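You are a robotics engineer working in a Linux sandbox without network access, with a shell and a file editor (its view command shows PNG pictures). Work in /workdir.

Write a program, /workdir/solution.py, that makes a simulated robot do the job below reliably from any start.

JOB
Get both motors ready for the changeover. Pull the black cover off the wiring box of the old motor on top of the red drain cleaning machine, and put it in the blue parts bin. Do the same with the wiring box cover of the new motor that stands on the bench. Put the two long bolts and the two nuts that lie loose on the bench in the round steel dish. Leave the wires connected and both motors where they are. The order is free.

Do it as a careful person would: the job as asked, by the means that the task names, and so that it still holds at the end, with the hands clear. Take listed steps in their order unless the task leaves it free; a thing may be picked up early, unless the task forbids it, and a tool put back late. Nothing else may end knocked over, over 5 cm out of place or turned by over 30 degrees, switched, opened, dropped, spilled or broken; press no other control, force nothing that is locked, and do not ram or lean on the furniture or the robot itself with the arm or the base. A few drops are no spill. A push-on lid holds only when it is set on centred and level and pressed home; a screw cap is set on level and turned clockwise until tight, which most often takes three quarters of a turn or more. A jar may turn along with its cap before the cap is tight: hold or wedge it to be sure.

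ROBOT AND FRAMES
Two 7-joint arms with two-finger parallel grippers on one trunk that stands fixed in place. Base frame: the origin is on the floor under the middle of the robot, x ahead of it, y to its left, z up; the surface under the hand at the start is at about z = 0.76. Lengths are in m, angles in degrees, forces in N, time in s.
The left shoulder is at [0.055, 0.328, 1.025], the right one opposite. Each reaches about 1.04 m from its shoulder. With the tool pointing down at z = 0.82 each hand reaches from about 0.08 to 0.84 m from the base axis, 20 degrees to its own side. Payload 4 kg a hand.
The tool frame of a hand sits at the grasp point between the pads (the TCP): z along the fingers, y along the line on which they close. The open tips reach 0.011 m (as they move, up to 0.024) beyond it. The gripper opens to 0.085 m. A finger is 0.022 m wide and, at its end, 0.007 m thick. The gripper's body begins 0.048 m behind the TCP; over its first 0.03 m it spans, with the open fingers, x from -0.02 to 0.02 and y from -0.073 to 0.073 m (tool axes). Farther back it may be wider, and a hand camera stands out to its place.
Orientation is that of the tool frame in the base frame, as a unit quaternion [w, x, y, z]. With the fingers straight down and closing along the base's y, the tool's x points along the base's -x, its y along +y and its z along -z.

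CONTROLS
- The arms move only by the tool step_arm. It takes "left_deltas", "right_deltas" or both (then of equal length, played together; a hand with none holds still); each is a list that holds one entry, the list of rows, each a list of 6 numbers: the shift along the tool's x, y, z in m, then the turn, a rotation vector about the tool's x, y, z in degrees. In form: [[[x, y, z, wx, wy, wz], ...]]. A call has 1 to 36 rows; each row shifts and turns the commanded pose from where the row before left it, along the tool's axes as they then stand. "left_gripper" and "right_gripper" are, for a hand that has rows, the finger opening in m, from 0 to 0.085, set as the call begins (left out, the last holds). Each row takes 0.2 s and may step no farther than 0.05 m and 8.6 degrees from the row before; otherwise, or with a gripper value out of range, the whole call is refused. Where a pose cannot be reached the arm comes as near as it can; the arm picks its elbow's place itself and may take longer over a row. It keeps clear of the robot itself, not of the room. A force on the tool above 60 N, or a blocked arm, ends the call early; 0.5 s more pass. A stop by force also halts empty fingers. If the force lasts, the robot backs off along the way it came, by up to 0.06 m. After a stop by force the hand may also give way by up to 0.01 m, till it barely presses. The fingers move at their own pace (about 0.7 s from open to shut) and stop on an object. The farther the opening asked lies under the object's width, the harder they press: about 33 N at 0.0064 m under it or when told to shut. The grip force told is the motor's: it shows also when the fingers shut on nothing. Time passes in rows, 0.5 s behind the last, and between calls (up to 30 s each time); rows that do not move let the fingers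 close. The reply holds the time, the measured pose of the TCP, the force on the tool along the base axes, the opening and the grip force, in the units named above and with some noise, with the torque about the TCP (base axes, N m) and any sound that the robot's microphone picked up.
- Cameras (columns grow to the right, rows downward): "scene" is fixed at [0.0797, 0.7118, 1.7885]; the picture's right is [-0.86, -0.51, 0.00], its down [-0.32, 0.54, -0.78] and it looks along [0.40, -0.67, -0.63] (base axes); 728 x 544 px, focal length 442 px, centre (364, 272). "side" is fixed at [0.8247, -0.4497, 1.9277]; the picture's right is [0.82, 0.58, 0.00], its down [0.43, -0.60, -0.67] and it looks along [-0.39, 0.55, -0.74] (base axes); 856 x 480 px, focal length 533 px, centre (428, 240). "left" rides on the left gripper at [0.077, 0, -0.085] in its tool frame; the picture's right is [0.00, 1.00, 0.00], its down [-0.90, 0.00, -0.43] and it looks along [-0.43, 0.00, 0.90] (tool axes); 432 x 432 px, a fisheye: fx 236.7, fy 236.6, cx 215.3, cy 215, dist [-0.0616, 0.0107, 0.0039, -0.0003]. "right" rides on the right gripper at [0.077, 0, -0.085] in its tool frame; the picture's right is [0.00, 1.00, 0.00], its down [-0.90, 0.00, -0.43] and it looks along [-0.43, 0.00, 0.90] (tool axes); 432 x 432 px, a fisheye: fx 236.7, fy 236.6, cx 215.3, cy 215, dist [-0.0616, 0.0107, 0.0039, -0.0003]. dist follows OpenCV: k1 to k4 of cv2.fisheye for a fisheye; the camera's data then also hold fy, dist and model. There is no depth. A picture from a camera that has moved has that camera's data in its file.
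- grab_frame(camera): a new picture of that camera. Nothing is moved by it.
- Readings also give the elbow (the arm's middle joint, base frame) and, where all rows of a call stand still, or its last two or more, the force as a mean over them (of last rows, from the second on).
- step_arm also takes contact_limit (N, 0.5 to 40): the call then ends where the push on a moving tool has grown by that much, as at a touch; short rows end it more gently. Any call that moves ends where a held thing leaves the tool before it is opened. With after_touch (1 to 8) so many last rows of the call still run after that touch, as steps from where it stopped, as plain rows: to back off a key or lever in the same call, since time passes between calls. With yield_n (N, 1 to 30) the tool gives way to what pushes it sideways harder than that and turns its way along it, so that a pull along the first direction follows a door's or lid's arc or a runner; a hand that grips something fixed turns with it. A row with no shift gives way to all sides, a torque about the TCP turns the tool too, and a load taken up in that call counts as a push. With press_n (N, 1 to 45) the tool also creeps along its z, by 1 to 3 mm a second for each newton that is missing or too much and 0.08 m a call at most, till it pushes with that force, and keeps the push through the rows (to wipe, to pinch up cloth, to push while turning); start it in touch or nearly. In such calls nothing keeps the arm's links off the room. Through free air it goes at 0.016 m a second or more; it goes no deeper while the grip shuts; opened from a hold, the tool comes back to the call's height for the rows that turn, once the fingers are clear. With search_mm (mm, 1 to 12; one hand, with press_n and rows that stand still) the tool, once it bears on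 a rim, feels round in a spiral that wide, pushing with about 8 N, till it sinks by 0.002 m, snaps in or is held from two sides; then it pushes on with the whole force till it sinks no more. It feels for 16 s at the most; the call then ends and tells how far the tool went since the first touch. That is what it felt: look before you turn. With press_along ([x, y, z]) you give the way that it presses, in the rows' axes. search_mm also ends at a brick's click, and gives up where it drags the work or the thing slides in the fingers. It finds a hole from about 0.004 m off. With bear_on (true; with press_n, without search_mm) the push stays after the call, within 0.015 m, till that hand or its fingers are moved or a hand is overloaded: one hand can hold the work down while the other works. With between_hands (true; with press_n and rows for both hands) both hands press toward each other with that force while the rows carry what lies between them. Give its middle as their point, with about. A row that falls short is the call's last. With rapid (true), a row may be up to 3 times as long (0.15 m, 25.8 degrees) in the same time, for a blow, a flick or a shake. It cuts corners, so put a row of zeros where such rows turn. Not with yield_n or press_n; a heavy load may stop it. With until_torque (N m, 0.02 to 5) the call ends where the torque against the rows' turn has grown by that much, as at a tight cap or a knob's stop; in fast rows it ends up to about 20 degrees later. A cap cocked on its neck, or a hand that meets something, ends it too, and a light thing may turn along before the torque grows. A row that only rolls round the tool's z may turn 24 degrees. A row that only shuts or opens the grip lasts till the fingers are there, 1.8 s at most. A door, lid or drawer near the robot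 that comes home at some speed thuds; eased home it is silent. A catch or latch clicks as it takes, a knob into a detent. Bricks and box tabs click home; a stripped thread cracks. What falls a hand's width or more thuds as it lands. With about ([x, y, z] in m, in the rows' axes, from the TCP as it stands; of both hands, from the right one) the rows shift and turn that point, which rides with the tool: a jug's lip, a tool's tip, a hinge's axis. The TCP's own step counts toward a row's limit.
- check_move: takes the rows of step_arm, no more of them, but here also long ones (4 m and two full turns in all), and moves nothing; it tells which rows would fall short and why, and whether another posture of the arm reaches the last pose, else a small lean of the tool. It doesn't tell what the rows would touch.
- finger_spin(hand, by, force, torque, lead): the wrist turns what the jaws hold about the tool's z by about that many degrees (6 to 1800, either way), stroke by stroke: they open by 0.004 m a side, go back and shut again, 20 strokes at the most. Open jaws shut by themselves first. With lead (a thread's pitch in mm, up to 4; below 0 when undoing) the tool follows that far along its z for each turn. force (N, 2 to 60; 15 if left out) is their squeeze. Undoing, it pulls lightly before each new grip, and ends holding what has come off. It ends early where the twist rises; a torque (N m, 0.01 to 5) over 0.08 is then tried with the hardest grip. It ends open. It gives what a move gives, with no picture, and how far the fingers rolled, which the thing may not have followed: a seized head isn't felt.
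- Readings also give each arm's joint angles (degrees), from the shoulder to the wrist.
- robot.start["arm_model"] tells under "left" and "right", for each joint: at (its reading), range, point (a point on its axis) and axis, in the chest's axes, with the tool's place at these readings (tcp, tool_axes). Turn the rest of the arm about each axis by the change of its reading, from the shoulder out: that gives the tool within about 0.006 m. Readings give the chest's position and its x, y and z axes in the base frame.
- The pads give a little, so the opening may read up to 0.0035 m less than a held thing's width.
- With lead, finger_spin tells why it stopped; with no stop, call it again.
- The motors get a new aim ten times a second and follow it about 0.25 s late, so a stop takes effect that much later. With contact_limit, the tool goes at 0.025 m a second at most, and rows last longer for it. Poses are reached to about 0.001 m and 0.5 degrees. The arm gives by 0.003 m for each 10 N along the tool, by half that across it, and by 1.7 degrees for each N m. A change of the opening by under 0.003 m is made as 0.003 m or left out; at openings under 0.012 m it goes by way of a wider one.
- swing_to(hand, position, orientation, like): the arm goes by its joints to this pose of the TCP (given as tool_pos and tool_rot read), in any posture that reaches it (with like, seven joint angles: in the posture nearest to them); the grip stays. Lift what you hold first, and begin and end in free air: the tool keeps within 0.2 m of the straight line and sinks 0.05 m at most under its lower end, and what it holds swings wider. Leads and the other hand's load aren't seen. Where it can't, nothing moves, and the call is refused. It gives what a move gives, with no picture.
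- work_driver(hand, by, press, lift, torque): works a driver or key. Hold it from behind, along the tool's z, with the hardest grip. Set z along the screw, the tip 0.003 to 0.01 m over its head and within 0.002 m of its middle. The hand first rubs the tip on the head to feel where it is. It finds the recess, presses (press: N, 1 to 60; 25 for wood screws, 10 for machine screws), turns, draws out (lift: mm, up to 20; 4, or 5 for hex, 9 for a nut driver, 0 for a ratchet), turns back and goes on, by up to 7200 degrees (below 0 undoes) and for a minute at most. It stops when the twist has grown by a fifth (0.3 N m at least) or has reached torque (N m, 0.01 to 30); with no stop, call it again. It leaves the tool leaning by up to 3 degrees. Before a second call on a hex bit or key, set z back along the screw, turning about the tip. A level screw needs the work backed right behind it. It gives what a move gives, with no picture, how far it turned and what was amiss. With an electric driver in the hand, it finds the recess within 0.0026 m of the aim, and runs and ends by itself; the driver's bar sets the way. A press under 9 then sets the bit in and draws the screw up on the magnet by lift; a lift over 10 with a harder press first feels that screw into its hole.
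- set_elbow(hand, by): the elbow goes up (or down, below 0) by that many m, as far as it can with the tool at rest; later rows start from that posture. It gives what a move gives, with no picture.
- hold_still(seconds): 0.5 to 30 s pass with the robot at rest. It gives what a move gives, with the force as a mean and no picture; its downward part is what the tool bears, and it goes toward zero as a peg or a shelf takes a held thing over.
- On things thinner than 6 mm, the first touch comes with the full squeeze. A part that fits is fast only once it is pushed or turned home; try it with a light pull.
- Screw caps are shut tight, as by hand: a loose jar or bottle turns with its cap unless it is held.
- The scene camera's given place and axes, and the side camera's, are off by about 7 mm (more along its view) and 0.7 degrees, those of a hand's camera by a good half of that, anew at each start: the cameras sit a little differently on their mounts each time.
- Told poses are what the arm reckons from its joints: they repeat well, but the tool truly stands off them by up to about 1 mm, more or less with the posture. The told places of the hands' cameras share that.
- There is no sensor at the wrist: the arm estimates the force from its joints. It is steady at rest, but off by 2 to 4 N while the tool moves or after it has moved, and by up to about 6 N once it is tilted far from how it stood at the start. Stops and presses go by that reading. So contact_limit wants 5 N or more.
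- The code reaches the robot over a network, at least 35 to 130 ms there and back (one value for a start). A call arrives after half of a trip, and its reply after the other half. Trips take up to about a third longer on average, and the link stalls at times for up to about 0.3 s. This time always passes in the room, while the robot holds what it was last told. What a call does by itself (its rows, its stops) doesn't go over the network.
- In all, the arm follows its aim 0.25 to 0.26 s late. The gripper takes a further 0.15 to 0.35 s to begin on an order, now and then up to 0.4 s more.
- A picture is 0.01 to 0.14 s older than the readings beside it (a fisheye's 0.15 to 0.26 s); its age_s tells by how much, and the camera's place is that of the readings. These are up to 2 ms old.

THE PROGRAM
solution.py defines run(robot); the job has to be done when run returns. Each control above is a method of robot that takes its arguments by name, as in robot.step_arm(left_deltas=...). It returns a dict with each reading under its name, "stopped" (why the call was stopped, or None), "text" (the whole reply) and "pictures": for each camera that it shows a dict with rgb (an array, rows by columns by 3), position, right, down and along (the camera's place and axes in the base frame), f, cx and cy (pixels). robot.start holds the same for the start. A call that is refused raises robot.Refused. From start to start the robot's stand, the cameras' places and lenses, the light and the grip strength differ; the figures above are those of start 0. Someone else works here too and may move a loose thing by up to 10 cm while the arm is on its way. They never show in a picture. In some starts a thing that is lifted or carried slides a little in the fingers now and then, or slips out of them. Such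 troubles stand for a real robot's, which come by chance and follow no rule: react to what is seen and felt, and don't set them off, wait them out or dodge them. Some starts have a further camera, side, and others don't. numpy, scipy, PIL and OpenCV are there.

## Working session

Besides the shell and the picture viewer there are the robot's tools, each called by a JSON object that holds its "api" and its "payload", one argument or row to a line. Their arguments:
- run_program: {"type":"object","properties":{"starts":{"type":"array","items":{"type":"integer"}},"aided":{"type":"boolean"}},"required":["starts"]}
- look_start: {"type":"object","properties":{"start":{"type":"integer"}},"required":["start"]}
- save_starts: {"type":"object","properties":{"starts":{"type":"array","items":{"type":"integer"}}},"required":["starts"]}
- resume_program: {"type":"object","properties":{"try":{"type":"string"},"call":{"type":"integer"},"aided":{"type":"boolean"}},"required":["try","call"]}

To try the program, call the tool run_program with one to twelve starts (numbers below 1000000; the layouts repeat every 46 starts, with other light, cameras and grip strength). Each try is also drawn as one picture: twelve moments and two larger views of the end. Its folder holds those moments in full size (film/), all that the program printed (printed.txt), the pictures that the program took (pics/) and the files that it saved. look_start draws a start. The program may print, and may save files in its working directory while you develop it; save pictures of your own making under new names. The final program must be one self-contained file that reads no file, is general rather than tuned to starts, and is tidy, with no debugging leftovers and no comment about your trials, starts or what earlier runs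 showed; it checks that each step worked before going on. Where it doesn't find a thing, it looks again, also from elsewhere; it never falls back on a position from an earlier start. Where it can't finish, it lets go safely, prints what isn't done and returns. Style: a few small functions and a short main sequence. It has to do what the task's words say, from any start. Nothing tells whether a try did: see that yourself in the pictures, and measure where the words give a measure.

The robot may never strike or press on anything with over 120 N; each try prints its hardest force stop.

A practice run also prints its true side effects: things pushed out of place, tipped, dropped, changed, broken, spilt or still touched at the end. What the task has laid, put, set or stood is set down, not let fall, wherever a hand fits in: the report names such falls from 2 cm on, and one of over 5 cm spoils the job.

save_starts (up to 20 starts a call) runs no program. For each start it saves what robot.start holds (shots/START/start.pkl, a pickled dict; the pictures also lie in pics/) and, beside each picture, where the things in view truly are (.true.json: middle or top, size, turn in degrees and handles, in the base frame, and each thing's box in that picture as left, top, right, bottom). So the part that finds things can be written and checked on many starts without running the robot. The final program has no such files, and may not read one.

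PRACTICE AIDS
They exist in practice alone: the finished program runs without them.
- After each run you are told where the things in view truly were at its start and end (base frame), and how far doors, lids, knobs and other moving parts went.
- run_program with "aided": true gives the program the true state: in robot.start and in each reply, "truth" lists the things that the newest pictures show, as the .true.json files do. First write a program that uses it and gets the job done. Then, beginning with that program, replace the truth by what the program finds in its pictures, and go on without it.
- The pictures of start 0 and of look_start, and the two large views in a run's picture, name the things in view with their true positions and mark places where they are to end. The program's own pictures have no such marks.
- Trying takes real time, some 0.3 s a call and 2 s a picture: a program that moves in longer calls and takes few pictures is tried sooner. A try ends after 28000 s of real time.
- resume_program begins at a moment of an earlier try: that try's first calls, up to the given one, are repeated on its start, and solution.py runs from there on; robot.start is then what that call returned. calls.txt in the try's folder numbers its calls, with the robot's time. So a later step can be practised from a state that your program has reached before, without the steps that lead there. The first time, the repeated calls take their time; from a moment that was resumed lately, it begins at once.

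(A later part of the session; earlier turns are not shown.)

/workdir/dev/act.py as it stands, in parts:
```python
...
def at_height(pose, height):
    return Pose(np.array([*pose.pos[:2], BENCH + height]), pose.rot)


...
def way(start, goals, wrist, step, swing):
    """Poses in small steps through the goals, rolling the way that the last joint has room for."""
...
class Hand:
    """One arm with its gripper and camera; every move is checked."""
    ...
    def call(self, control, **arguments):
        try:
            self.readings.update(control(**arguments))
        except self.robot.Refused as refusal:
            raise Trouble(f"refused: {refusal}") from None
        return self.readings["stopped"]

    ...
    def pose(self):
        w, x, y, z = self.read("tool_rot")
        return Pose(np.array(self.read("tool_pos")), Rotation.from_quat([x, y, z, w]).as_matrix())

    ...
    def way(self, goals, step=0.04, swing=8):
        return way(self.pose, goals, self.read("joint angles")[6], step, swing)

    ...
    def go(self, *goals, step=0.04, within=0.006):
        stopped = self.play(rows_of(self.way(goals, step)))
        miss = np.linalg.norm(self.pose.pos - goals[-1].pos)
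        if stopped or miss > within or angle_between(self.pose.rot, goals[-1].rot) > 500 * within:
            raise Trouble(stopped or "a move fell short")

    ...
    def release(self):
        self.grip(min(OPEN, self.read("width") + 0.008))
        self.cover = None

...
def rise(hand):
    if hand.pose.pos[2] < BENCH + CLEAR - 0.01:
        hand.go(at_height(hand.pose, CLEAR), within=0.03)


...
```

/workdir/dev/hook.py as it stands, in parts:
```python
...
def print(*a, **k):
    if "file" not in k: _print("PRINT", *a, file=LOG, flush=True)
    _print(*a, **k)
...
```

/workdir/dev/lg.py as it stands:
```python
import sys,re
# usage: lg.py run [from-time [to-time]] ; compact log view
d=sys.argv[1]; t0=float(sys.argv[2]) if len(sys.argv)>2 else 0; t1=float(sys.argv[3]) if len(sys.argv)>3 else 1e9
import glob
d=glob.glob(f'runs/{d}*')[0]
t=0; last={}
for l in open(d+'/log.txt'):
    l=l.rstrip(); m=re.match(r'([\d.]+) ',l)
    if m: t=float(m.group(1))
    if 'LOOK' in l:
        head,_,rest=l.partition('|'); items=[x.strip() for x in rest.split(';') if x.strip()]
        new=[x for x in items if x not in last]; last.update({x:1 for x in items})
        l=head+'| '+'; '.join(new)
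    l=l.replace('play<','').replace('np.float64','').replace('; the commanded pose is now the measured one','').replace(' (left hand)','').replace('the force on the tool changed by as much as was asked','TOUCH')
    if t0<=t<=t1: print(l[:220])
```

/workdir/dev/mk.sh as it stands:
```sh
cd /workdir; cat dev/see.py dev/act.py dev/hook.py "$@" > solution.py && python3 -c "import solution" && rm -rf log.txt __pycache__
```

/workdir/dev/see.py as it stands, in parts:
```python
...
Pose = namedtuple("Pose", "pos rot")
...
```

```bash
cd /workdir; python3 dev/lg.py 033_start26 25 150 | grep -v -E "^    (bolt|nut|bin|motor|dish) " | sed 's/<misplace<tried//; s/ q \[.*\]//' | cut -c1-190
```

```text
27.4 go<travel<views<surveys<look_round [0.4507 0.1924 1.0509] w 0.0851 0.0 F [1.1, -1.1, 1.1]
    LOOK p004 views<surveys<look_round | 
30.4 go<travel<views<surveys<loose_parts [0.4519 0.1919 1.0498] w 0.0851 0.1 F [0.1, -0.6, 1.2]
    LOOK p005 views<surveys<loose_parts | 
    parts [('nut', (0.5209), (-0.0015), 31), ('nut', (0.531), (0.0893), -12), ('bolt', (0.4611), (0.1301), 90), ('bolt', (0.3811), (0.1195), -88)]
37.5 go<hover<pick_part [0.5173 0.0009 0.8451] w 0.0851 0.0 F [-0.3, 1.6, 0.3]
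    LOOK p006 pick_part | 
    parts [('nut', (0.5209), (-0.0003), -150), ('nut', (0.5299), (0.0917), -58)]
41.8 grip<pick_part [0.517  0.0011 0.8453] w 0.0358 0.1 F [-0.3, 0.6, -0.6]
43.0 go<hover<pick_part [0.5166 0.0003 0.8457] w 0.0358 0.0 F [0.9, 0.5, 1.1]
44.0 go<pick_part [0.516  0.001  0.8059] w 0.0358 0.1 F [-0.5, 0.9, 0.1]
45.6 feel<pick_part [0.5159 0.0015 0.7844] w 0.0358 0.1 F [-1.4, 0.8, 0.8]
47.6 grip<pick_part [0.516  0.0011 0.7846] w 0.016 38.9 F [-1.3, 0.6, 1.1]
49.4 go [ 0.4561 -0.0143  0.8346] w 0.016 38.6 F [0.4, -0.5, 0.9]
51.2 grip<release [ 0.4561 -0.0139  0.8345] w 0.0243 0.0 F [0.2, -0.8, 0.7]
53.0 go<rise<tried<let_go [ 0.4562 -0.0135  1.02  ] w 0.0243 0.0 F [-0.5, -0.2, 1.2]
55.1 grip<let_go [ 0.4564 -0.0134  1.0197] w 0.0851 0.1 F [-0.7, -0.1, 1.1]
PRINT DROPPED nut [ 0.456 -0.014  0.834]
56.5 grip<let_go [ 0.4564 -0.0134  1.0197] w 0.0851 0.1 F [-0.6, -0.3, 1.4]
59.0 go<travel<views<surveys<loose_parts [0.4506 0.1923 1.0496] w 0.0851 0.0 F [0.3, 0.3, -0.4]
    LOOK p007 views<surveys<loose_parts | nut [0.459, -0.016, 0.764] -101.0/0
    parts [('nut', (0.5312), (0.089), 110), ('bolt', (0.4611), (0.1299), -89), ('bolt', (0.3813), (0.1187), 92)]
65.9 go<hover<pick_part [0.527  0.0914 0.8455] w 0.0851 0.1 F [0.9, 0.7, 0.0]
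    LOOK p008 pick_part | 
    parts [('nut', (0.53), (0.0898), 13), ('bolt', (0.4606), (0.1336), 96)]
70.4 grip<pick_part [0.5268 0.0917 0.8455] w 0.0365 0.2 F [0.7, 1.5, -0.6]
71.6 go<hover<pick_part [0.5261 0.092  0.8456] w 0.0365 0.2 F [-0.7, -0.7, -0.7]
72.6 go<pick_part [0.5261 0.0924 0.8053] w 0.0365 0.1 F [1.2, 0.7, 1.5]
74.0 feel<pick_part [0.5256 0.093  0.7844] w 0.0365 0.1 F [0.5, 0.6, 0.3]
75.8 grip<pick_part [0.5256 0.0931 0.7854] w 0.0163 38.8 F [0.0, 0.4, 0.5]
77.6 go [0.4293 0.0293 0.8338] w 0.0163 38.7 F [0.9, -0.7, 0.1]
79.4 grip<release [0.4292 0.0295 0.8335] w 0.0243 0.0 F [1.4, -0.4, -0.2]
81.1 go<rise<tried<let_go [0.429  0.0294 1.0204] w 0.0243 0.1 F [1.1, 0.3, 0.7]
83.5 grip<let_go [0.4291 0.0294 1.0201] w 0.0848 0.0 F [1.3, 0.2, 0.8]
PRINT DROPPED nut [0.429 0.03  0.834]
84.9 grip<let_go [0.4291 0.0294 1.0201] w 0.0848 0.1 F [1.4, 0.3, 0.6]
87.6 go<travel<views<surveys<loose_parts [0.4511 0.1926 1.0506] w 0.0848 0.0 F [1.1, -1.0, 1.0]
    LOOK p009 views<surveys<loose_parts | nut [0.461, 0.013, 0.768] -67.0/90
    parts [('bolt', (0.4611), (0.1303), 91), ('nut', (0.4595), (0.0094), -190), ('bolt', (0.3812), (0.12), -88), ('nut', (0.4633), (-0.0179), 215)]
92.7 go<hover<pick_part [0.3808 0.1208 0.8443] w 0.0848 0.1 F [2.1, -0.2, 0.7]
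    LOOK p010 pick_part | 
    parts [('bolt', (0.3803), (0.1248), -88)]
96.6 grip<pick_part [0.3811 0.1205 0.8449] w 0.0365 0.0 F [1.7, 0.5, 0.1]
97.8 go<hover<pick_part [0.3804 0.1245 0.846 ] w 0.0365 0.0 F [0.0, 0.1, 0.1]
98.8 go<pick_part [0.3807 0.1255 0.805 ] w 0.0365 0.0 F [0.8, -0.5, 0.4]
100.2 feel<pick_part [0.3794 0.1247 0.7848] w 0.0365 0.1 F [0.1, -0.7, 0.5]
102.2 grip<pick_part [0.3794 0.1247 0.785 ] w 0.0096 39.0 F [0.3, -0.8, 0.4]
104.8 go [0.3448 0.0209 0.8346] w 0.0096 39.2 F [-0.5, 1.4, 0.3]
106.6 grip<release [0.3449 0.0208 0.8347] w 0.0179 0.1 F [-0.3, 1.1, 1.2]
108.2 go<rise<tried<let_go [0.3453 0.0212 1.02  ] w 0.0179 0.0 F [-0.9, 0.6, 0.5]
110.4 grip<let_go [0.3455 0.0212 1.0204] w 0.0851 0.0 F [0.3, 1.2, 0.3]
PRINT DROPPED bolt [0.345 0.021 0.834]
111.8 grip<let_go [0.3455 0.0212 1.0204] w 0.0851 0.1 F [0.1, 1.2, 0.3]
114.4 go<travel<views<surveys<loose_parts [0.4513 0.1919 1.0501] w 0.0851 0.1 F [0.5, 0.8, 2.2]
    LOOK p011 views<surveys<loose_parts | bolt [0.364, 0.04, 0.778] -38.0/119; dish [0.382, 0.035, 0.777] -75.0/0
    parts [('nut', (0.4594), (-0.0172), -45), ('bolt', (0.4609), (0.1304), -90), ('nut', (0.4603), (0.01), 194)]
119.3 go<hover<pick_part [0.461  0.1414 0.8447] w 0.0851 0.1 F [-1.1, 1.0, 1.0]
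    LOOK p012 pick_part | 
    parts [('nut', (0.4581), (-0.0157), -112), ('bolt', (0.4603), (0.1298), 91)]
123.0 grip<pick_part [0.4611 0.1419 0.8452] w 0.0365 0.0 F [-0.6, 0.9, 1.2]
124.2 go<hover<pick_part [0.46   0.1418 0.8453] w 0.0365 0.1 F [0.6, 1.1, 0.6]
125.1 go<pick_part [0.4598 0.1423 0.8065] w 0.0365 0.1 F [0.0, 0.2, -0.4]
126.7 feel<pick_part [0.4604 0.1415 0.7848] w 0.0365 0.0 F [-1.2, 0.5, 1.4]
128.7 grip<pick_part [0.4604 0.1416 0.7851] w 0.0096 38.7 F [-0.1, -0.7, 1.8]
131.3 go [0.3805 0.0405 0.8343] w 0.0096 39.0 F [-0.8, 0.4, -0.8]
133.1 grip<release [0.3803 0.0408 0.8343] w 0.0179 0.1 F [0.1, 0.6, -0.1]
134.7 go<rise<tried<let_go [0.3809 0.0413 1.0202] w 0.0179 0.0 F [0.2, 1.5, -0.7]
136.9 grip<let_go [0.3809 0.0414 1.0197] w 0.0851 0.1 F [1.1, 1.4, -0.4]
PRINT DROPPED bolt [0.38  0.041 0.834]
138.3 grip<let_go [0.3809 0.0414 1.0197] w 0.0851 0.1 F [1.4, 1.3, -0.7]
140.8 go<travel [0.4338 0.2353 1.0495] w 0.0851 0.1 F [0.1, -0.5, -0.7]
PRINT [('bolt', [0.363, 0.038, 0.778], -40.0, 0.021), ('bolt', [0.404, 0.046, 0.778], -45.0, 0.023), ('nut', [0.461, 0.013, 0.768], -67.0, 0.08), ('nut', [0.459, -0.016, 0.764], -101.0, 0.09
142.1 go<travel<views<surveys<loose_parts<stow_parts<tried<persist [0.4507 0.1919 1.0491] w 0.0851 0.0 F [-0.7, -1.1, 0.3]
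    LOOK p013 views<surveys<loose_parts<stow_parts<tried<persist | bolt [0.363, 0.038, 0.778] -40.0/119; bolt [0.404, 0.046, 0.778] -45.0/119
    parts [('nut', (0.4592), (-0.017), 58), ('nut', (0.4603), (0.0101), -123)]
148.1 go<hover<pick_part<tried<stow_parts<tried<persist [ 0.4618 -0.0226  0.8457] w 0.0851 0.1 F [-0.7, 1.4, 0.1]
    LOOK p014 pick_part<tried<stow_parts<tried<persist | 
    parts [('bolt', (0.4604), (0.0004), 88)]
```

```bash
cd /workdir; ls runs/033_start26 | grep -v pkl; for d in runs/0[123]*; do [ -f $d/log.txt ] && echo "$(basename $d) $(grep -o 'dish \[[^]]*\] [-0-9.]*' $d/log.txt | uniq | awk '{printf "%s%s%s%s | ", $2,$3,$4,$5}' | cut -c1-140) BIN $(grep -o 'bolt bin \[[^]]*\] [-0-9.]*' $d/log.txt | uniq | awk '{printf "%s%s%s%s | ", $3,$4,$5,$6}' | cut -c1-100)"; done | awk -F'|' 'NF>3'
```

```text
calls.txt
film
film.png
log.txt
pics
printed.txt
solution.py
010_start0 [0.34,-0.12,0.777]-90.0 | [0.3443-0.1237] | [0.34,-0.12,0.777]-90.0 | [0.3422-0.123] | [0.34,-0.12,0.777]-90.0 | [0.7322-0.715] | [0.34,-0.1 BIN [0.37,0.2,0.822]-90.0 | 
011_start1 [0.39,-0.02,0.777]-90.0 | [0.3903-0.0203] | [0.39,-0.02,0.777]-90.0 | [0.3914-0.0218] | [0.39,-0.02,0.777]-90.0 | [0.7756-0.6254] | [0.39,-0 BIN [0.42,0.3,0.822]-90.0 | 
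011_start2 [0.44,-0.07,0.777]-90.0 | [0.4405-0.068] | [0.44,-0.07,0.777]-90.0 | [0.44-0.0698] | [0.44,-0.07,0.777]-90.0 | [0.436-0.078] | [0.44,-0.07,0 BIN [0.47,0.25,0.822]-90.0 | 
011_start3 [0.39,-0.12,0.777]-90.0 | [0.3926-0.1215] | [0.39,-0.12,0.777]-90.0 | [0.3927-0.1218] | [0.39,-0.12,0.777]-90.0 | [0.7763-0.7175] | [0.39,-0 BIN [0.42,0.2,0.822]-90.0 | 
011_start4 [0.39,-0.07,0.777]-90.0 | [0.3884-0.0686] | [0.39,-0.07,0.777]-90.0 | [0.3905-0.0698] | [0.39,-0.07,0.777]-90.0 | [0.391-0.0726] | [0.39,-0. BIN [0.42,0.25,0.822]-90.0 | 
011_start6 [0.39,-0.02,0.777]-90.0 | [0.3919-0.0194] | [0.39,-0.02,0.777]-90.0 | [0.3923-0.0209] | [0.39,-0.02,0.777]-90.0 | [0.7751-0.623] | [0.39,-0. BIN [0.42,0.3,0.822]-90.0 | 
011_start7 [0.44,-0.07,0.777]-90.0 | [0.4378-0.0702] | [0.44,-0.07,0.777]-90.0 | [0.4381-0.0712] | [0.44,-0.07,0.777]-90.0 | [0.4385-0.0769] | [0.44,-0 BIN [0.47,0.25,0.822]-90.0 | 
013_start1 [0.39,-0.02,0.777]-90.0 | [0.3903-0.0205] | [0.39,-0.02,0.777]-90.0 | [0.3903-0.02] | [0.39,-0.02,0.777]-90.0 | [0.3905-0.0204] | [0.39,-0.0 BIN [0.42,0.3,0.822]-90.0 | 
013_start12 [0.44,-0.07,0.777]-90.0 | [0.4429-0.0707] | [0.44,-0.07,0.777]-90.0 | [0.4428-0.0705] | [0.44,-0.07,0.777]-90.0 | [0.4434-0.0705] | [0.44,-0 BIN [0.47,0.25,0.822]-90.0 | 
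013_start8 [0.39,-0.12,0.777]-90.0 | [0.3895-0.1179] | [0.39,-0.12,0.777]-90.0 | [0.3895-0.1178] | [0.39,-0.12,0.777]-90.0 | [0.3897-0.1179] | [0.39,-0 BIN [0.42,0.2,0.822]-90.0 | 
015_start1 [0.39,-0.02,0.777]-90.0 | [0.3894-0.0199] | [0.39,-0.02,0.777]-90.0 | [0.391-0.0249] | [0.39,-0.02,0.777]-90.0 | [0.3901-0.0208] | [0.39,-0. BIN [0.42,0.3,0.822]-90.0 | 
015_start12 [0.44,-0.07,0.777]-90.0 | [0.443-0.07] |  BIN [0.47,0.25,0.822]-90.0 | 
015_start8 [0.39,-0.12,0.777]-90.0 | [0.3866-0.1153] |  BIN [0.42,0.2,0.822]-90.0 | 
016_start12 [0.44,-0.07,0.777]-90.0 | [0.4439-0.0688] | [0.44,-0.07,0.777]-90.0 | [0.8237-0.6666] | [0.44,-0.07,0.777]-90.0 | [0.442-0.0709] | [0.44,-0. BIN [0.47,0.25,0.822]-90.0 | 
016_start8 [0.39,-0.12,0.777]-90.0 | [0.3877-0.1143] | [0.39,-0.12,0.777]-90.0 | [0.392-0.1219] | [0.39,-0.12,0.777]-90.0 | [0.3892-0.1177] | [0.39,-0. BIN [0.42,0.2,0.822]-90.0 | 
018_start100 [0.39,-0.12,0.777]-90.0 | [0.3914-0.1226] | [0.39,-0.12,0.777]-90.0 | [0.3912-0.1235] | [0.39,-0.12,0.777]-90.0 | [0.3914-0.1207] | [0.39,-0 BIN [0.42,0.2,0.822]-90.0 | 
018_start13 [0.39,-0.12,0.777]-90.0 | [0.3889-0.1221] | [0.39,-0.12,0.777]-90.0 | [0.3892-0.1236] | [0.39,-0.12,0.777]-90.0 | [0.3888-0.1217] | [0.39,-0 BIN [0.42,0.2,0.822]-90.0 | 
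018_start14 [0.39,-0.07,0.777]-90.0 | [0.3886-0.0648] | [0.39,-0.07,0.777]-90.0 | [0.3904-0.0728] | [0.39,-0.07,0.777]-90.0 | [0.3898-0.068] | [0.39,-0. BIN [0.42,0.25,0.822]-90.0 | 
018_start15 [0.34,-0.12,0.777]-90.0 | [0.3399-0.1176] | [0.34,-0.12,0.777]-90.0 | [0.3423-0.1208] | [0.34,-0.12,0.777]-90.0 | [0.3404-0.1197] | [0.34,-0 BIN [0.37,0.2,0.822]-90.0 | 
018_start16 [0.39,-0.02,0.777]-90.0 | [0.3909-0.0177] | [0.39,-0.02,0.777]-90.0 | [0.3908-0.0262] | [0.39,-0.02,0.777]-90.0 | [0.3904-0.0194] | [0.39,-0 BIN [0.42,0.3,0.822]-90.0 | 
018_start17 [0.44,-0.07,0.777]-90.0 | [0.4383-0.0712] | [0.44,-0.07,0.777]-90.0 | [0.4388-0.0734] | [0.44,-0.07,0.777]-90.0 | [0.4383-0.0715] | [0.44,-0 BIN [0.47,0.25,0.822]-90.0 | 
018_start18 [0.39,-0.12,0.777]-90.0 | [0.3845-0.1222] | [0.39,-0.12,0.777]-90.0 | [0.3889-0.1238] | [0.39,-0.12,0.777]-90.0 | [0.3874-0.1217] | [0.39,-0 BIN [0.42,0.2,0.822]-90.0 | 
018_start19 [0.39,-0.07,0.777]-90.0 | [0.3909-0.0712] | [0.39,-0.07,0.777]-90.0 | [0.3913-0.0722] | [0.39,-0.07,0.777]-90.0 | [0.391-0.07] | [0.39,-0.07 BIN [0.42,0.25,0.822]-90.0 | 
018_start20 [0.34,-0.12,0.777]-90.0 | [0.3382-0.1204] | [0.34,-0.12,0.777]-90.0 | [0.3403-0.1217] | [0.34,-0.12,0.777]-90.0 | [0.3387-0.1196] | [0.34,-0 BIN [0.37,0.2,0.822]-90.0 | 
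018_start21 [0.39,-0.02,0.777]-90.0 | [0.3892-0.0164] | [0.39,-0.02,0.777]-90.0 | [0.7696-0.6172] | [0.39,-0.02,0.777]-90.0 | [0.3894-0.0186] | [0.39,-0 BIN [0.42,0.3,0.822]-90.0 | 
020_start15 [0.34,-0.12,0.777]-90.0 | [0.3404-0.1176] | [0.34,-0.12,0.777]-90.0 | [0.3417-0.1206] | [0.34,-0.12,0.777]-90.0 | [0.3405-0.119] | [0.34,-0. BIN [0.37,0.2,0.822]-90.0 | 
020_start19 [0.39,-0.07,0.777]-90.0 | [0.3912-0.0705] | [0.39,-0.07,0.777]-90.0 | [0.3915-0.0718] | [0.39,-0.07,0.777]-90.0 | [0.391-0.0702] | [0.39,-0. BIN [0.42,0.25,0.822]-90.0 | 
020_start22 [0.44,-0.07,0.777]-90.0 | [0.4392-0.0728] | [0.44,-0.07,0.777]-90.0 | [0.4389-0.0737] | [0.44,-0.07,0.777]-90.0 | [0.4392-0.0715] | [0.44,-0 BIN [0.47,0.25,0.822]-90.0 | 
020_start23 [0.39,-0.12,0.777]-90.0 | [0.3872-0.1159] | [0.39,-0.12,0.777]-90.0 | [0.3904-0.1209] | [0.39,-0.12,0.777]-90.0 | [0.3894-0.1177] | [0.39,-0 BIN [0.42,0.2,0.822]-90.0 | 
022_start15 [0.34,-0.12,0.777]-90.0 | [0.3397-0.1177] | [0.34,-0.12,0.777]-90.0 | [0.3418-0.1211] | [0.34,-0.12,0.777]-90.0 | [0.3403-0.1197] | [0.34,-0 BIN [0.37,0.2,0.822]-90.0 | 
022_start19 [0.39,-0.07,0.777]-90.0 | [0.3909-0.0712] | [0.39,-0.07,0.777]-90.0 | [0.3914-0.0725] | [0.39,-0.07,0.777]-90.0 | [0.3908-0.0707] | [0.39,-0 BIN [0.42,0.25,0.822]-90.0 | [0.412,0.252,0.822]-91.0 | [0.408,0.253,0.822]-91.0 | 
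023_start15 [0.34,-0.12,0.777]-90.0 | [0.3402-0.1179] | [0.34,-0.12,0.777]-90.0 | [0.3417-0.1214] | [0.34,-0.12,0.777]-90.0 | [0.3404-0.1193] | [0.34,-0 BIN [0.37,0.2,0.822]-90.0 | 
023_start16 [0.39,-0.02,0.777]-90.0 | [0.3914-0.0176] | [0.39,-0.02,0.777]-90.0 | [0.3896-0.0213] | [0.39,-0.02,0.777]-90.0 | [0.3907-0.0189] | [0.39,-0 BIN [0.42,0.3,0.822]-90.0 | 
023_start19 [0.39,-0.07,0.777]-90.0 | [0.3907-0.0705] | [0.39,-0.07,0.777]-90.0 | [0.3903-0.0708] | [0.39,-0.07,0.777]-90.0 | [0.3909-0.0697] | [0.39,-0 BIN [0.42,0.25,0.822]-90.0 | 
023_start20 [0.34,-0.12,0.777]-90.0 | [0.3377-0.1201] | [0.34,-0.12,0.777]-90.0 | [0.34-0.1217] | [0.34,-0.12,0.777]-90.0 | [0.3384-0.1196] | [0.34,-0.1 BIN [0.37,0.2,0.822]-90.0 | 
023_start22 [0.44,-0.07,0.777]-90.0 | [0.4394-0.0736] | [0.44,-0.07,0.777]-90.0 | [0.4397-0.0729] | [0.44,-0.07,0.777]-90.0 | [0.4397-0.0724] | [0.44,-0 BIN [0.47,0.25,0.822]-90.0 | [0.47,0.252,0.822]-91.0 | [0.47,0.253,0.822]-90.0 | 
023_start23 [0.39,-0.12,0.777]-90.0 | [0.3879-0.1167] | [0.39,-0.12,0.777]-90.0 | [0.3914-0.1201] | [0.39,-0.12,0.777]-90.0 | [0.389-0.1174] | [0.39,-0. BIN [0.42,0.2,0.822]-90.0 | 
025_start23 [0.39,-0.12,0.777]-90.0 | [0.3874-0.1163] | [0.39,-0.12,0.777]-90.0 | [0.3918-0.12] | [0.39,-0.12,0.777]-90.0 | [0.3893-0.1181] | [0.39,-0.1 BIN [0.42,0.2,0.822]-90.0 | 
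025_start24 [0.39,-0.07,0.777]-90.0 | [0.3891-0.0732] | [0.39,-0.07,0.777]-90.0 | [0.3904-0.0736] | [0.39,-0.07,0.777]-90.0 | [0.3899-0.0729] | [0.39,-0 BIN [0.42,0.25,0.822]-90.0 | 
025_start25 [0.34,-0.12,0.777]-90.0 | [0.3383-0.1234] | [0.34,-0.12,0.777]-90.0 | [0.3398-0.1241] | [0.34,-0.12,0.777]-90.0 | [0.3394-0.123] | [0.34,-0. BIN [0.37,0.2,0.822]-90.0 | 
025_start26 [0.39,-0.02,0.777]-90.0 | [0.3892-0.0206] | [0.39,-0.02,0.777]-90.0 | [0.3929-0.0225] | [0.39,-0.02,0.777]-90.0 | [0.3911-0.0208] | [0.39,-0 BIN [0.42,0.3,0.822]-90.0 | 
025_start27 [0.44,-0.07,0.777]-90.0 | [0.447-0.0727] | [0.44,-0.07,0.777]-90.0 | [0.4405-0.0737] | [0.44,-0.07,0.777]-90.0 | [0.4444-0.0714] | [0.44,-0. BIN [0.47,0.25,0.822]-90.0 | 
025_start28 [0.39,-0.12,0.777]-90.0 | [0.3932-0.1184] | [0.39,-0.12,0.777]-90.0 | [0.3901-0.1213] | [0.39,-0.12,0.777]-90.0 | [0.3917-0.1188] | [0.39,-0 BIN [0.42,0.2,0.822]-90.0 | 
026_start15 [0.34,-0.12,0.777]-90.0 | [0.3399-0.1178] | [0.34,-0.12,0.777]-90.0 | [0.3413-0.1216] | [0.34,-0.12,0.777]-90.0 | [0.3404-0.1193] | [0.34,-0 BIN [0.37,0.2,0.822]-90.0 | [0.382,0.202,0.822]-91.0 | [0.376,0.241,0.822]-81.0 | 
026_start22 [0.44,-0.07,0.777]-90.0 | [0.4394-0.0736] | [0.44,-0.07,0.777]-90.0 | [0.4396-0.0729] | [0.44,-0.07,0.777]-90.0 | [0.4399-0.0717] | [0.44,-0 BIN [0.47,0.25,0.822]-90.0 | 
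026_start23 [0.39,-0.12,0.777]-90.0 | [0.3878-0.1158] | [0.39,-0.12,0.777]-90.0 | [0.3913-0.1203] | [0.39,-0.12,0.777]-90.0 | [0.3891-0.118] | [0.39,-0. BIN [0.42,0.2,0.822]-90.0 | [0.415,0.22,0.822]-83.0 | 
027_start15 [0.34,-0.12,0.777]-90.0 | [0.3398-0.1178] | [0.34,-0.12,0.777]-90.0 | [0.341-0.1211] | [0.34,-0.12,0.777]-90.0 | [0.3403-0.1192] | [0.34,-0. BIN [0.37,0.2,0.822]-90.0 | [0.35,0.205,0.822]-94.0 | 
027_start23 [0.39,-0.12,0.777]-90.0 | [0.3879-0.1172] | [0.39,-0.12,0.777]-90.0 | [0.3909-0.1203] | [0.39,-0.12,0.777]-90.0 | [0.3893-0.118] | [0.39,-0. BIN [0.42,0.2,0.822]-90.0 | [0.417,0.199,0.822]-90.0 | [0.405,0.215,0.822]-86.0 | [0.404,0.215,0.822]-87
027_start26 [0.39,-0.02,0.777]-90.0 | [0.3892-0.0208] | [0.39,-0.02,0.777]-90.0 | [0.3926-0.0226] | [0.39,-0.02,0.777]-90.0 | [0.3909-0.0206] | [0.39,-0 BIN [0.42,0.3,0.822]-90.0 | [0.419,0.304,0.822]-90.0 | [0.417,0.305,0.822]-89.0 | 
027_start27 [0.44,-0.07,0.777]-90.0 | [0.447-0.0728] | [0.44,-0.07,0.777]-90.0 | [0.4415-0.0737] | [0.44,-0.07,0.777]-90.0 | [0.4444-0.0721] | [0.44,-0. BIN [0.47,0.25,0.822]-90.0 | [0.469,0.25,0.822]-90.0 | [0.466,0.25,0.822]-90.0 | [0.452,0.254,0.822]-93.
031_start15 [0.34,-0.12,0.777]-90.0 | [0.3399-0.1177] | [0.34,-0.12,0.777]-90.0 | [0.3413-0.121] | [0.34,-0.12,0.777]-90.0 | [0.3404-0.1194] | [0.34,-0. BIN [0.37,0.2,0.822]-90.0 | 
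031_start26 [0.39,-0.02,0.777]-90.0 | [0.3892-0.0206] | [0.39,-0.02,0.777]-90.0 | [0.3927-0.0226] | [0.39,-0.02,0.777]-90.0 | [0.3912-0.0207] | [0.39,-0 BIN [0.42,0.3,0.822]-90.0 | 
031_start27 [0.44,-0.07,0.777]-90.0 | [0.4467-0.0724] | [0.44,-0.07,0.777]-90.0 | [0.4404-0.0739] | [0.44,-0.07,0.777]-90.0 | [0.4441-0.0719] | [0.44,-0 BIN [0.47,0.25,0.822]-90.0 | 
032_start15 [0.34,-0.12,0.777]-90.0 | [0.3394-0.1177] | [0.34,-0.12,0.777]-90.0 | [0.341-0.1213] | [0.34,-0.12,0.777]-90.0 | [0.34-0.1196] | [0.34,-0.12 BIN [0.37,0.2,0.822]-90.0 | 
032_start26 [0.39,-0.02,0.777]-90.0 | [0.3899-0.0205] | [0.39,-0.02,0.777]-90.0 | [0.3923-0.0226] | [0.39,-0.02,0.777]-90.0 | [0.3913-0.0204] | [0.39,-0 BIN [0.42,0.3,0.822]-90.0 | 
032_start27 [0.44,-0.07,0.777]-90.0 | [0.447-0.0733] | [0.44,-0.07,0.777]-90.0 | [0.4405-0.0737] | [0.44,-0.07,0.777]-90.0 | [0.4445-0.0716] | [0.44,-0. BIN [0.47,0.25,0.822]-90.0 | 
033_start15 [0.34,-0.12,0.777]-90.0 | [0.3398-0.1178] | [0.34,-0.12,0.777]-90.0 | [0.3412-0.1211] | [0.34,-0.12,0.777]-90.0 | [0.3407-0.1195] | [0.34,-0 BIN [0.37,0.2,0.822]-90.0 | 
033_start26 [0.39,-0.02,0.777]-90.0 | [0.3899-0.021] | [0.39,-0.02,0.777]-90.0 | [0.3928-0.0222] | [0.39,-0.02,0.777]-90.0 | [0.3907-0.0201] | [0.39,-0. BIN [0.42,0.3,0.822]-90.0 | 
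033_start27 [0.44,-0.07,0.777]-90.0 | [0.4458-0.0726] | [0.44,-0.07,0.777]-90.0 | [0.4407-0.0734] | [0.44,-0.07,0.777]-90.0 | [0.4448-0.0721] | [0.44,-0 BIN [0.47,0.25,0.822]-90.0 | 
```

View /workdir/runs/033_start26/film.png

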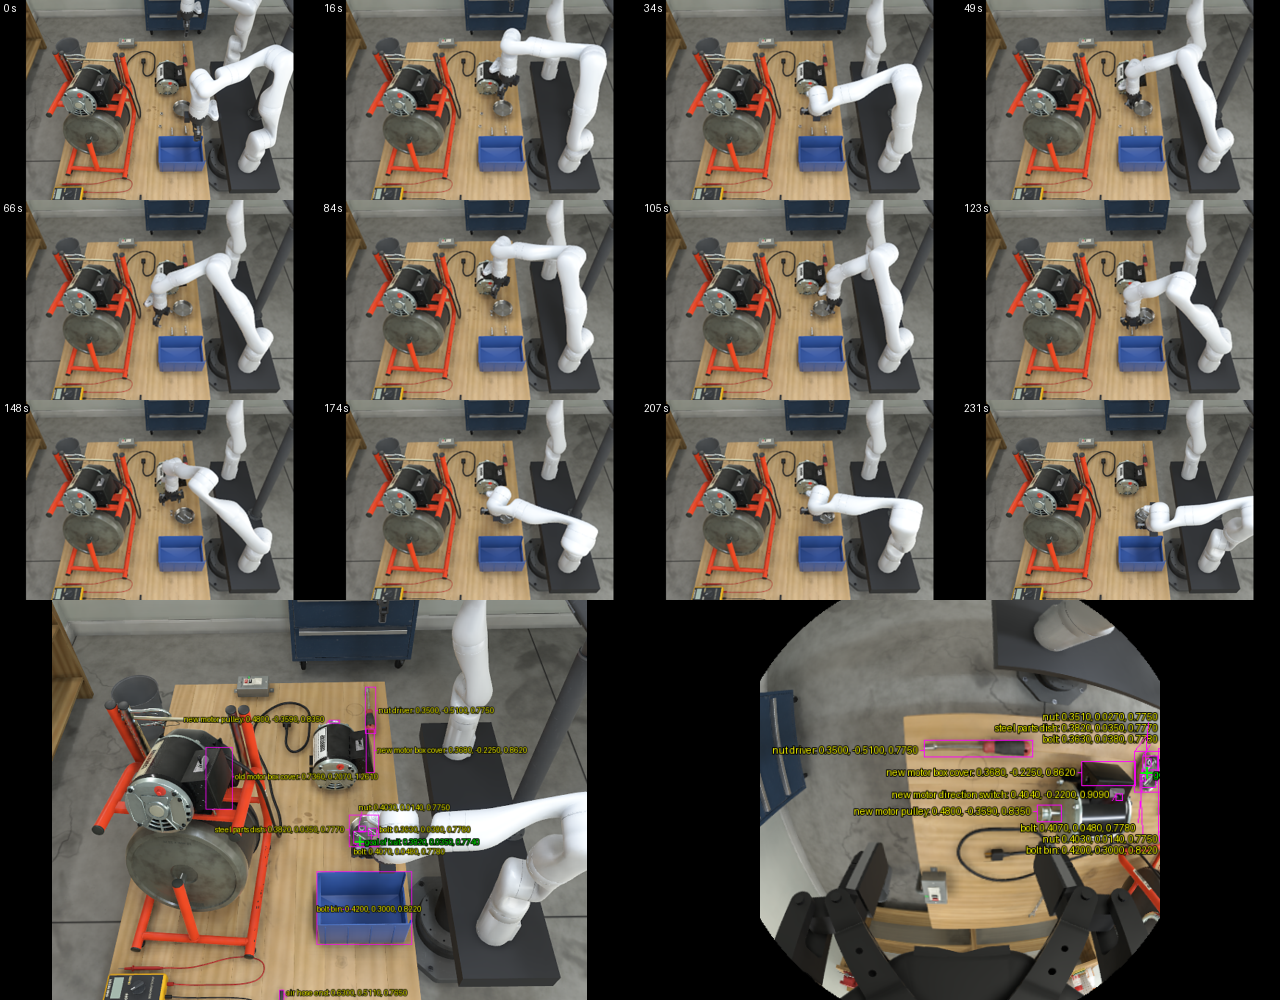

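```bash
cd /workdir; awk '$0 ~ / (9[0-9]|10[0-9])\.[0-9]/' runs/033_start26/calls.txt | cut -c1-120 | head -20; cat > dev/x9.py <<'E'
def run(robot):
    hand = Hand(robot, "left"); hand.asked = 0
    def dish():
        hand.call(robot.grab_frame, camera="scene"); hand.call(robot.grab_frame, camera="left")
        print(hand.readings["clock"], hand.pose.pos.round(3), [(t["centre"], t["yaw"]) for t in hand.readings["truth"] if "dish" in t["name"] and "centre" in t])
    dish()
    goal = Pose(np.array([0.3448, 0.0209, 0.8346]), hand.pose.rot)
    for p in hand.way([at_height(hand.pose, 0.1), at_height(goal, 0.1), goal], 0.03)[1:]:
        hand.go(p); dish()
E
sh dev/mk.sh dev/x9.py
```

```text
55 90.0 s check_move
56 92.7 s step_arm
57 93.8 s hold_still
58 93.9 s grab_frame
59 94.4 s check_move
60 96.6 s step_arm
61 97.8 s step_arm
62 98.8 s step_arm
63 100.2 s step_arm
64 102.2 s step_arm
65 104.8 s step_arm
66 106.6 s step_arm
67 108.2 s step_arm
```

{"api": "resume_program", "payload": {
  "try": "033_start26",
  "call": 64,
  "aided": true
}}

```text
start 26: the program ran to its end; ended at 111 s after 26 calls; force stops 0; side effects: nut tipped; bolt is still touched; nut was let fall 3 cm into its place; nut was let fall 5 cm into its place; picture: runs/034_start26/film.png
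truly, at the start (base frame, m): bolt bin top [0.42, 0.3, 0.764], turned -90.0 degrees; bolt middle [0.38, 0.12, 0.769], turned -90.0 degrees; steel parts dish middle [0.39, -0.02, 0.777], turned -90.0 degrees; bolt middle [0.46, 0.13, 0.769], turned -90.0 degrees; nut middle [0.53, 0.09, 0.764], turned -90.0 degrees; nut middle [0.52, 0.0, 0.764], turned -90.0 degrees; new motor direction switch middle [0.404, -0.22, 0.909], turned to -0.0 degrees (shut -24.0, open 24.0); new motor box cover middle [0.368, -0.225, 0.862], turned -90.0 degrees; new motor pulley middle [0.48, -0.359, 0.835], turned to 0.0 degrees (shut 0.0, open 360.0); new motor reset button middle [0.466, -0.136, 0.885], slid to -0.0 (shut 0.0, open 0.003); new motor middle [0.462, -0.229, 0.838], turned -90.0 degrees; bolt bin middle [0.42, 0.3, 0.822], turned -90.0 degrees; nut driver middle [0.35, -0.51, 0.775], turned -90.0 degrees; old motor box cover middle [0.736, 0.207, 1.261], turned -96.0 degrees; front motor bolt middle [0.773, 0.202, 1.157], turned -96.0 degrees; machine cord middle [0.667, -0.199, 0.846]
truly, at the end (base frame, m): bolt bin top [0.42, 0.3, 0.764], turned -90.0 degrees; bolt middle [0.344, 0.017, 0.818], turned -90.0 degrees; steel parts dish middle [0.39, -0.02, 0.777], turned -90.0 degrees; bolt middle [0.46, 0.13, 0.769], turned -90.0 degrees; nut middle [0.461, 0.013, 0.768], turned -67.0 degrees; nut middle [0.459, -0.016, 0.764], turned -101.0 degrees; new motor box cover middle [0.368, -0.225, 0.862], turned -90.0 degrees; new motor direction switch middle [0.404, -0.22, 0.909], turned to -0.0 degrees (shut -24.0, open 24.0); new motor middle [0.462, -0.229, 0.838], turned -90.0 degrees; bolt bin middle [0.42, 0.3, 0.822], turned -90.0 degrees; nut driver middle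 [0.35, -0.51, 0.775], turned -90.0 degrees; machine cord middle [0.667, -0.199, 0.846]; new motor pulley middle [0.48, -0.359, 0.835], turned to 0.0 degrees (shut 0.0, open 360.0)
truly, parts that move: new motor direction switch turns from -24 (shut) to 24 (open) degrees: -0 at the start, -0 to -0 on the way, -0 at the end; new motor pulley turns from 0 (shut) to 360 (open) degrees: 0 at the start, 0 to 0 on the way, 0 at the end; new motor reset button slides from 0 (shut) to 3 (open) mm: -0 at the start, -0 to -0 on the way, -0 at the end; old motor direction switch turns from -24 (shut) to 24 (open) degrees: 0 at the start, 0 to 0 on the way, 0 at the end; motor plate turns from 0 (shut) to 0 (open) degrees: -0 at the start, -0 to -0 on the way, -0 at the end; guard clip bar turns from 0 (shut) to 0 (open) degrees: -0 at the start, -0 to -0 on the way, -0 at the end; pliers handle turns from 0 (shut) to 28 (open) degrees: 0 at the start, 0 to 0 on the way, 0 at the end; folding handle turns from 0 (shut) to 180 (open) degrees: -0 at the start, -0 to -0 on the way, -0 at the end
102.2 [0.379 0.124 0.785] [([0.39, -0.02, 0.777], -90.0)]
103.2 [0.38  0.125 0.811] [([0.39, -0.02, 0.777], -90.0)]
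104.2 [0.379 0.124 0.834] [([0.39, -0.02, 0.777], -90.0)]
105.2 [0.379 0.124 0.861] [([0.39, -0.02, 0.777], -90.0)]
106.3 [0.372 0.099 0.859] [([0.39, -0.02, 0.777], -90.0)]
107.3 [0.362 0.073 0.86 ] [([0.39, -0.02, 0.777], -90.0)]
108.3 [0.353 0.047 0.86 ] [([0.39, -0.02, 0.777], -90.0)]
109.3 [0.345 0.02  0.86 ] [([0.39, -0.02, 0.777], -90.0)]
110.3 [0.345 0.021 0.835] [([0.39, -0.02, 0.777], -90.0)]
```

```bash
cd /workdir; cat > dev/x9.py <<'E'
def run(robot):
    hand = Hand(robot, "left"); hand.asked = 0
    def dish():
        hand.call(robot.grab_frame, camera="scene"); hand.call(robot.grab_frame, camera="left")
        print(hand.readings["clock"], hand.pose.pos.round(3), [(t["centre"], t["yaw"]) for t in hand.readings["truth"] if t["name"] in ("bolt", "steel parts dish") and "centre" in t])
    dish(); hand.release(); dish(); rise(hand); dish()
E
sh dev/mk.sh dev/x9.py
```

```text
(no output)
```

{"api": "resume_program", "payload": {
  "try": "033_start26",
  "call": 65,
  "aided": true
}}

```text
start 26: the program ran to its end; ended at 109 s after 8 calls; force stops 0; side effects: nut tipped; nut was let fall 3 cm into its place; nut was let fall 5 cm into its place; picture: runs/035_start26/film.png
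truly, at the start (base frame, m): bolt bin top [0.42, 0.3, 0.764], turned -90.0 degrees; bolt middle [0.38, 0.12, 0.769], turned -90.0 degrees; steel parts dish middle [0.39, -0.02, 0.777], turned -90.0 degrees; bolt middle [0.46, 0.13, 0.769], turned -90.0 degrees; nut middle [0.53, 0.09, 0.764], turned -90.0 degrees; nut middle [0.52, 0.0, 0.764], turned -90.0 degrees; new motor direction switch middle [0.404, -0.22, 0.909], turned to -0.0 degrees (shut -24.0, open 24.0); new motor box cover middle [0.368, -0.225, 0.862], turned -90.0 degrees; new motor pulley middle [0.48, -0.359, 0.835], turned to 0.0 degrees (shut 0.0, open 360.0); new motor reset button middle [0.466, -0.136, 0.885], slid to -0.0 (shut 0.0, open 0.003); new motor middle [0.462, -0.229, 0.838], turned -90.0 degrees; bolt bin middle [0.42, 0.3, 0.822], turned -90.0 degrees; nut driver middle [0.35, -0.51, 0.775], turned -90.0 degrees; old motor box cover middle [0.736, 0.207, 1.261], turned -96.0 degrees; front motor bolt middle [0.773, 0.202, 1.157], turned -96.0 degrees; machine cord middle [0.667, -0.199, 0.846]
truly, at the end (base frame, m): bolt bin top [0.42, 0.3, 0.764], turned -90.0 degrees; bolt middle [0.359, 0.047, 0.769], turned 7.0 degrees; steel parts dish middle [0.39, -0.02, 0.777], turned -90.0 degrees; bolt middle [0.46, 0.13, 0.769], turned -90.0 degrees; nut middle [0.461, 0.013, 0.768], turned -67.0 degrees; nut middle [0.459, -0.016, 0.764], turned -101.0 degrees; new motor reset button middle [0.466, -0.136, 0.885], slid to -0.0 (shut 0.0, open 0.003); new motor direction switch middle [0.404, -0.22, 0.909], turned to -0.0 degrees (shut -24.0, open 24.0); new motor box cover middle [0.368, -0.225, 0.862], turned -90.0 degrees; new motor middle [0.462, -0.229, 0.838], turned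 -90.0 degrees; bolt bin middle [0.42, 0.3, 0.822], turned -90.0 degrees; nut driver middle [0.35, -0.51, 0.775], turned -90.0 degrees; new motor pulley middle [0.48, -0.359, 0.835], turned to 0.0 degrees (shut 0.0, open 360.0); machine cord middle [0.667, -0.199, 0.846]
truly, parts that move: new motor direction switch turns from -24 (shut) to 24 (open) degrees: -0 at the start, -0 to -0 on the way, -0 at the end; new motor pulley turns from 0 (shut) to 360 (open) degrees: 0 at the start, 0 to 0 on the way, 0 at the end; new motor reset button slides from 0 (shut) to 3 (open) mm: -0 at the start, -0 to -0 on the way, -0 at the end; new motor hose barb turns from 0 (shut) to 3 (open) degrees: -0 at the start, -0 to -0 on the way, -0 at the end
104.8 [0.345 0.021 0.834] [([0.348, 0.018, 0.818], -35.0), ([0.39, -0.02, 0.777], -90.0), ([0.46, 0.13, 0.769], -90.0)]
106.8 [0.345 0.02  0.834] [([0.338, 0.026, 0.787], -30.0), ([0.39, -0.02, 0.777], -90.0), ([0.46, 0.13, 0.769], -90.0)]
108.7 [0.345 0.021 1.02 ] [([0.359, 0.047, 0.769], 7.0), ([0.39, -0.02, 0.777], -90.0), ([0.46, 0.13, 0.769], -90.0)]
```

```bash
cd /workdir; sh dev/mk.sh
```

```text
(no output)
```

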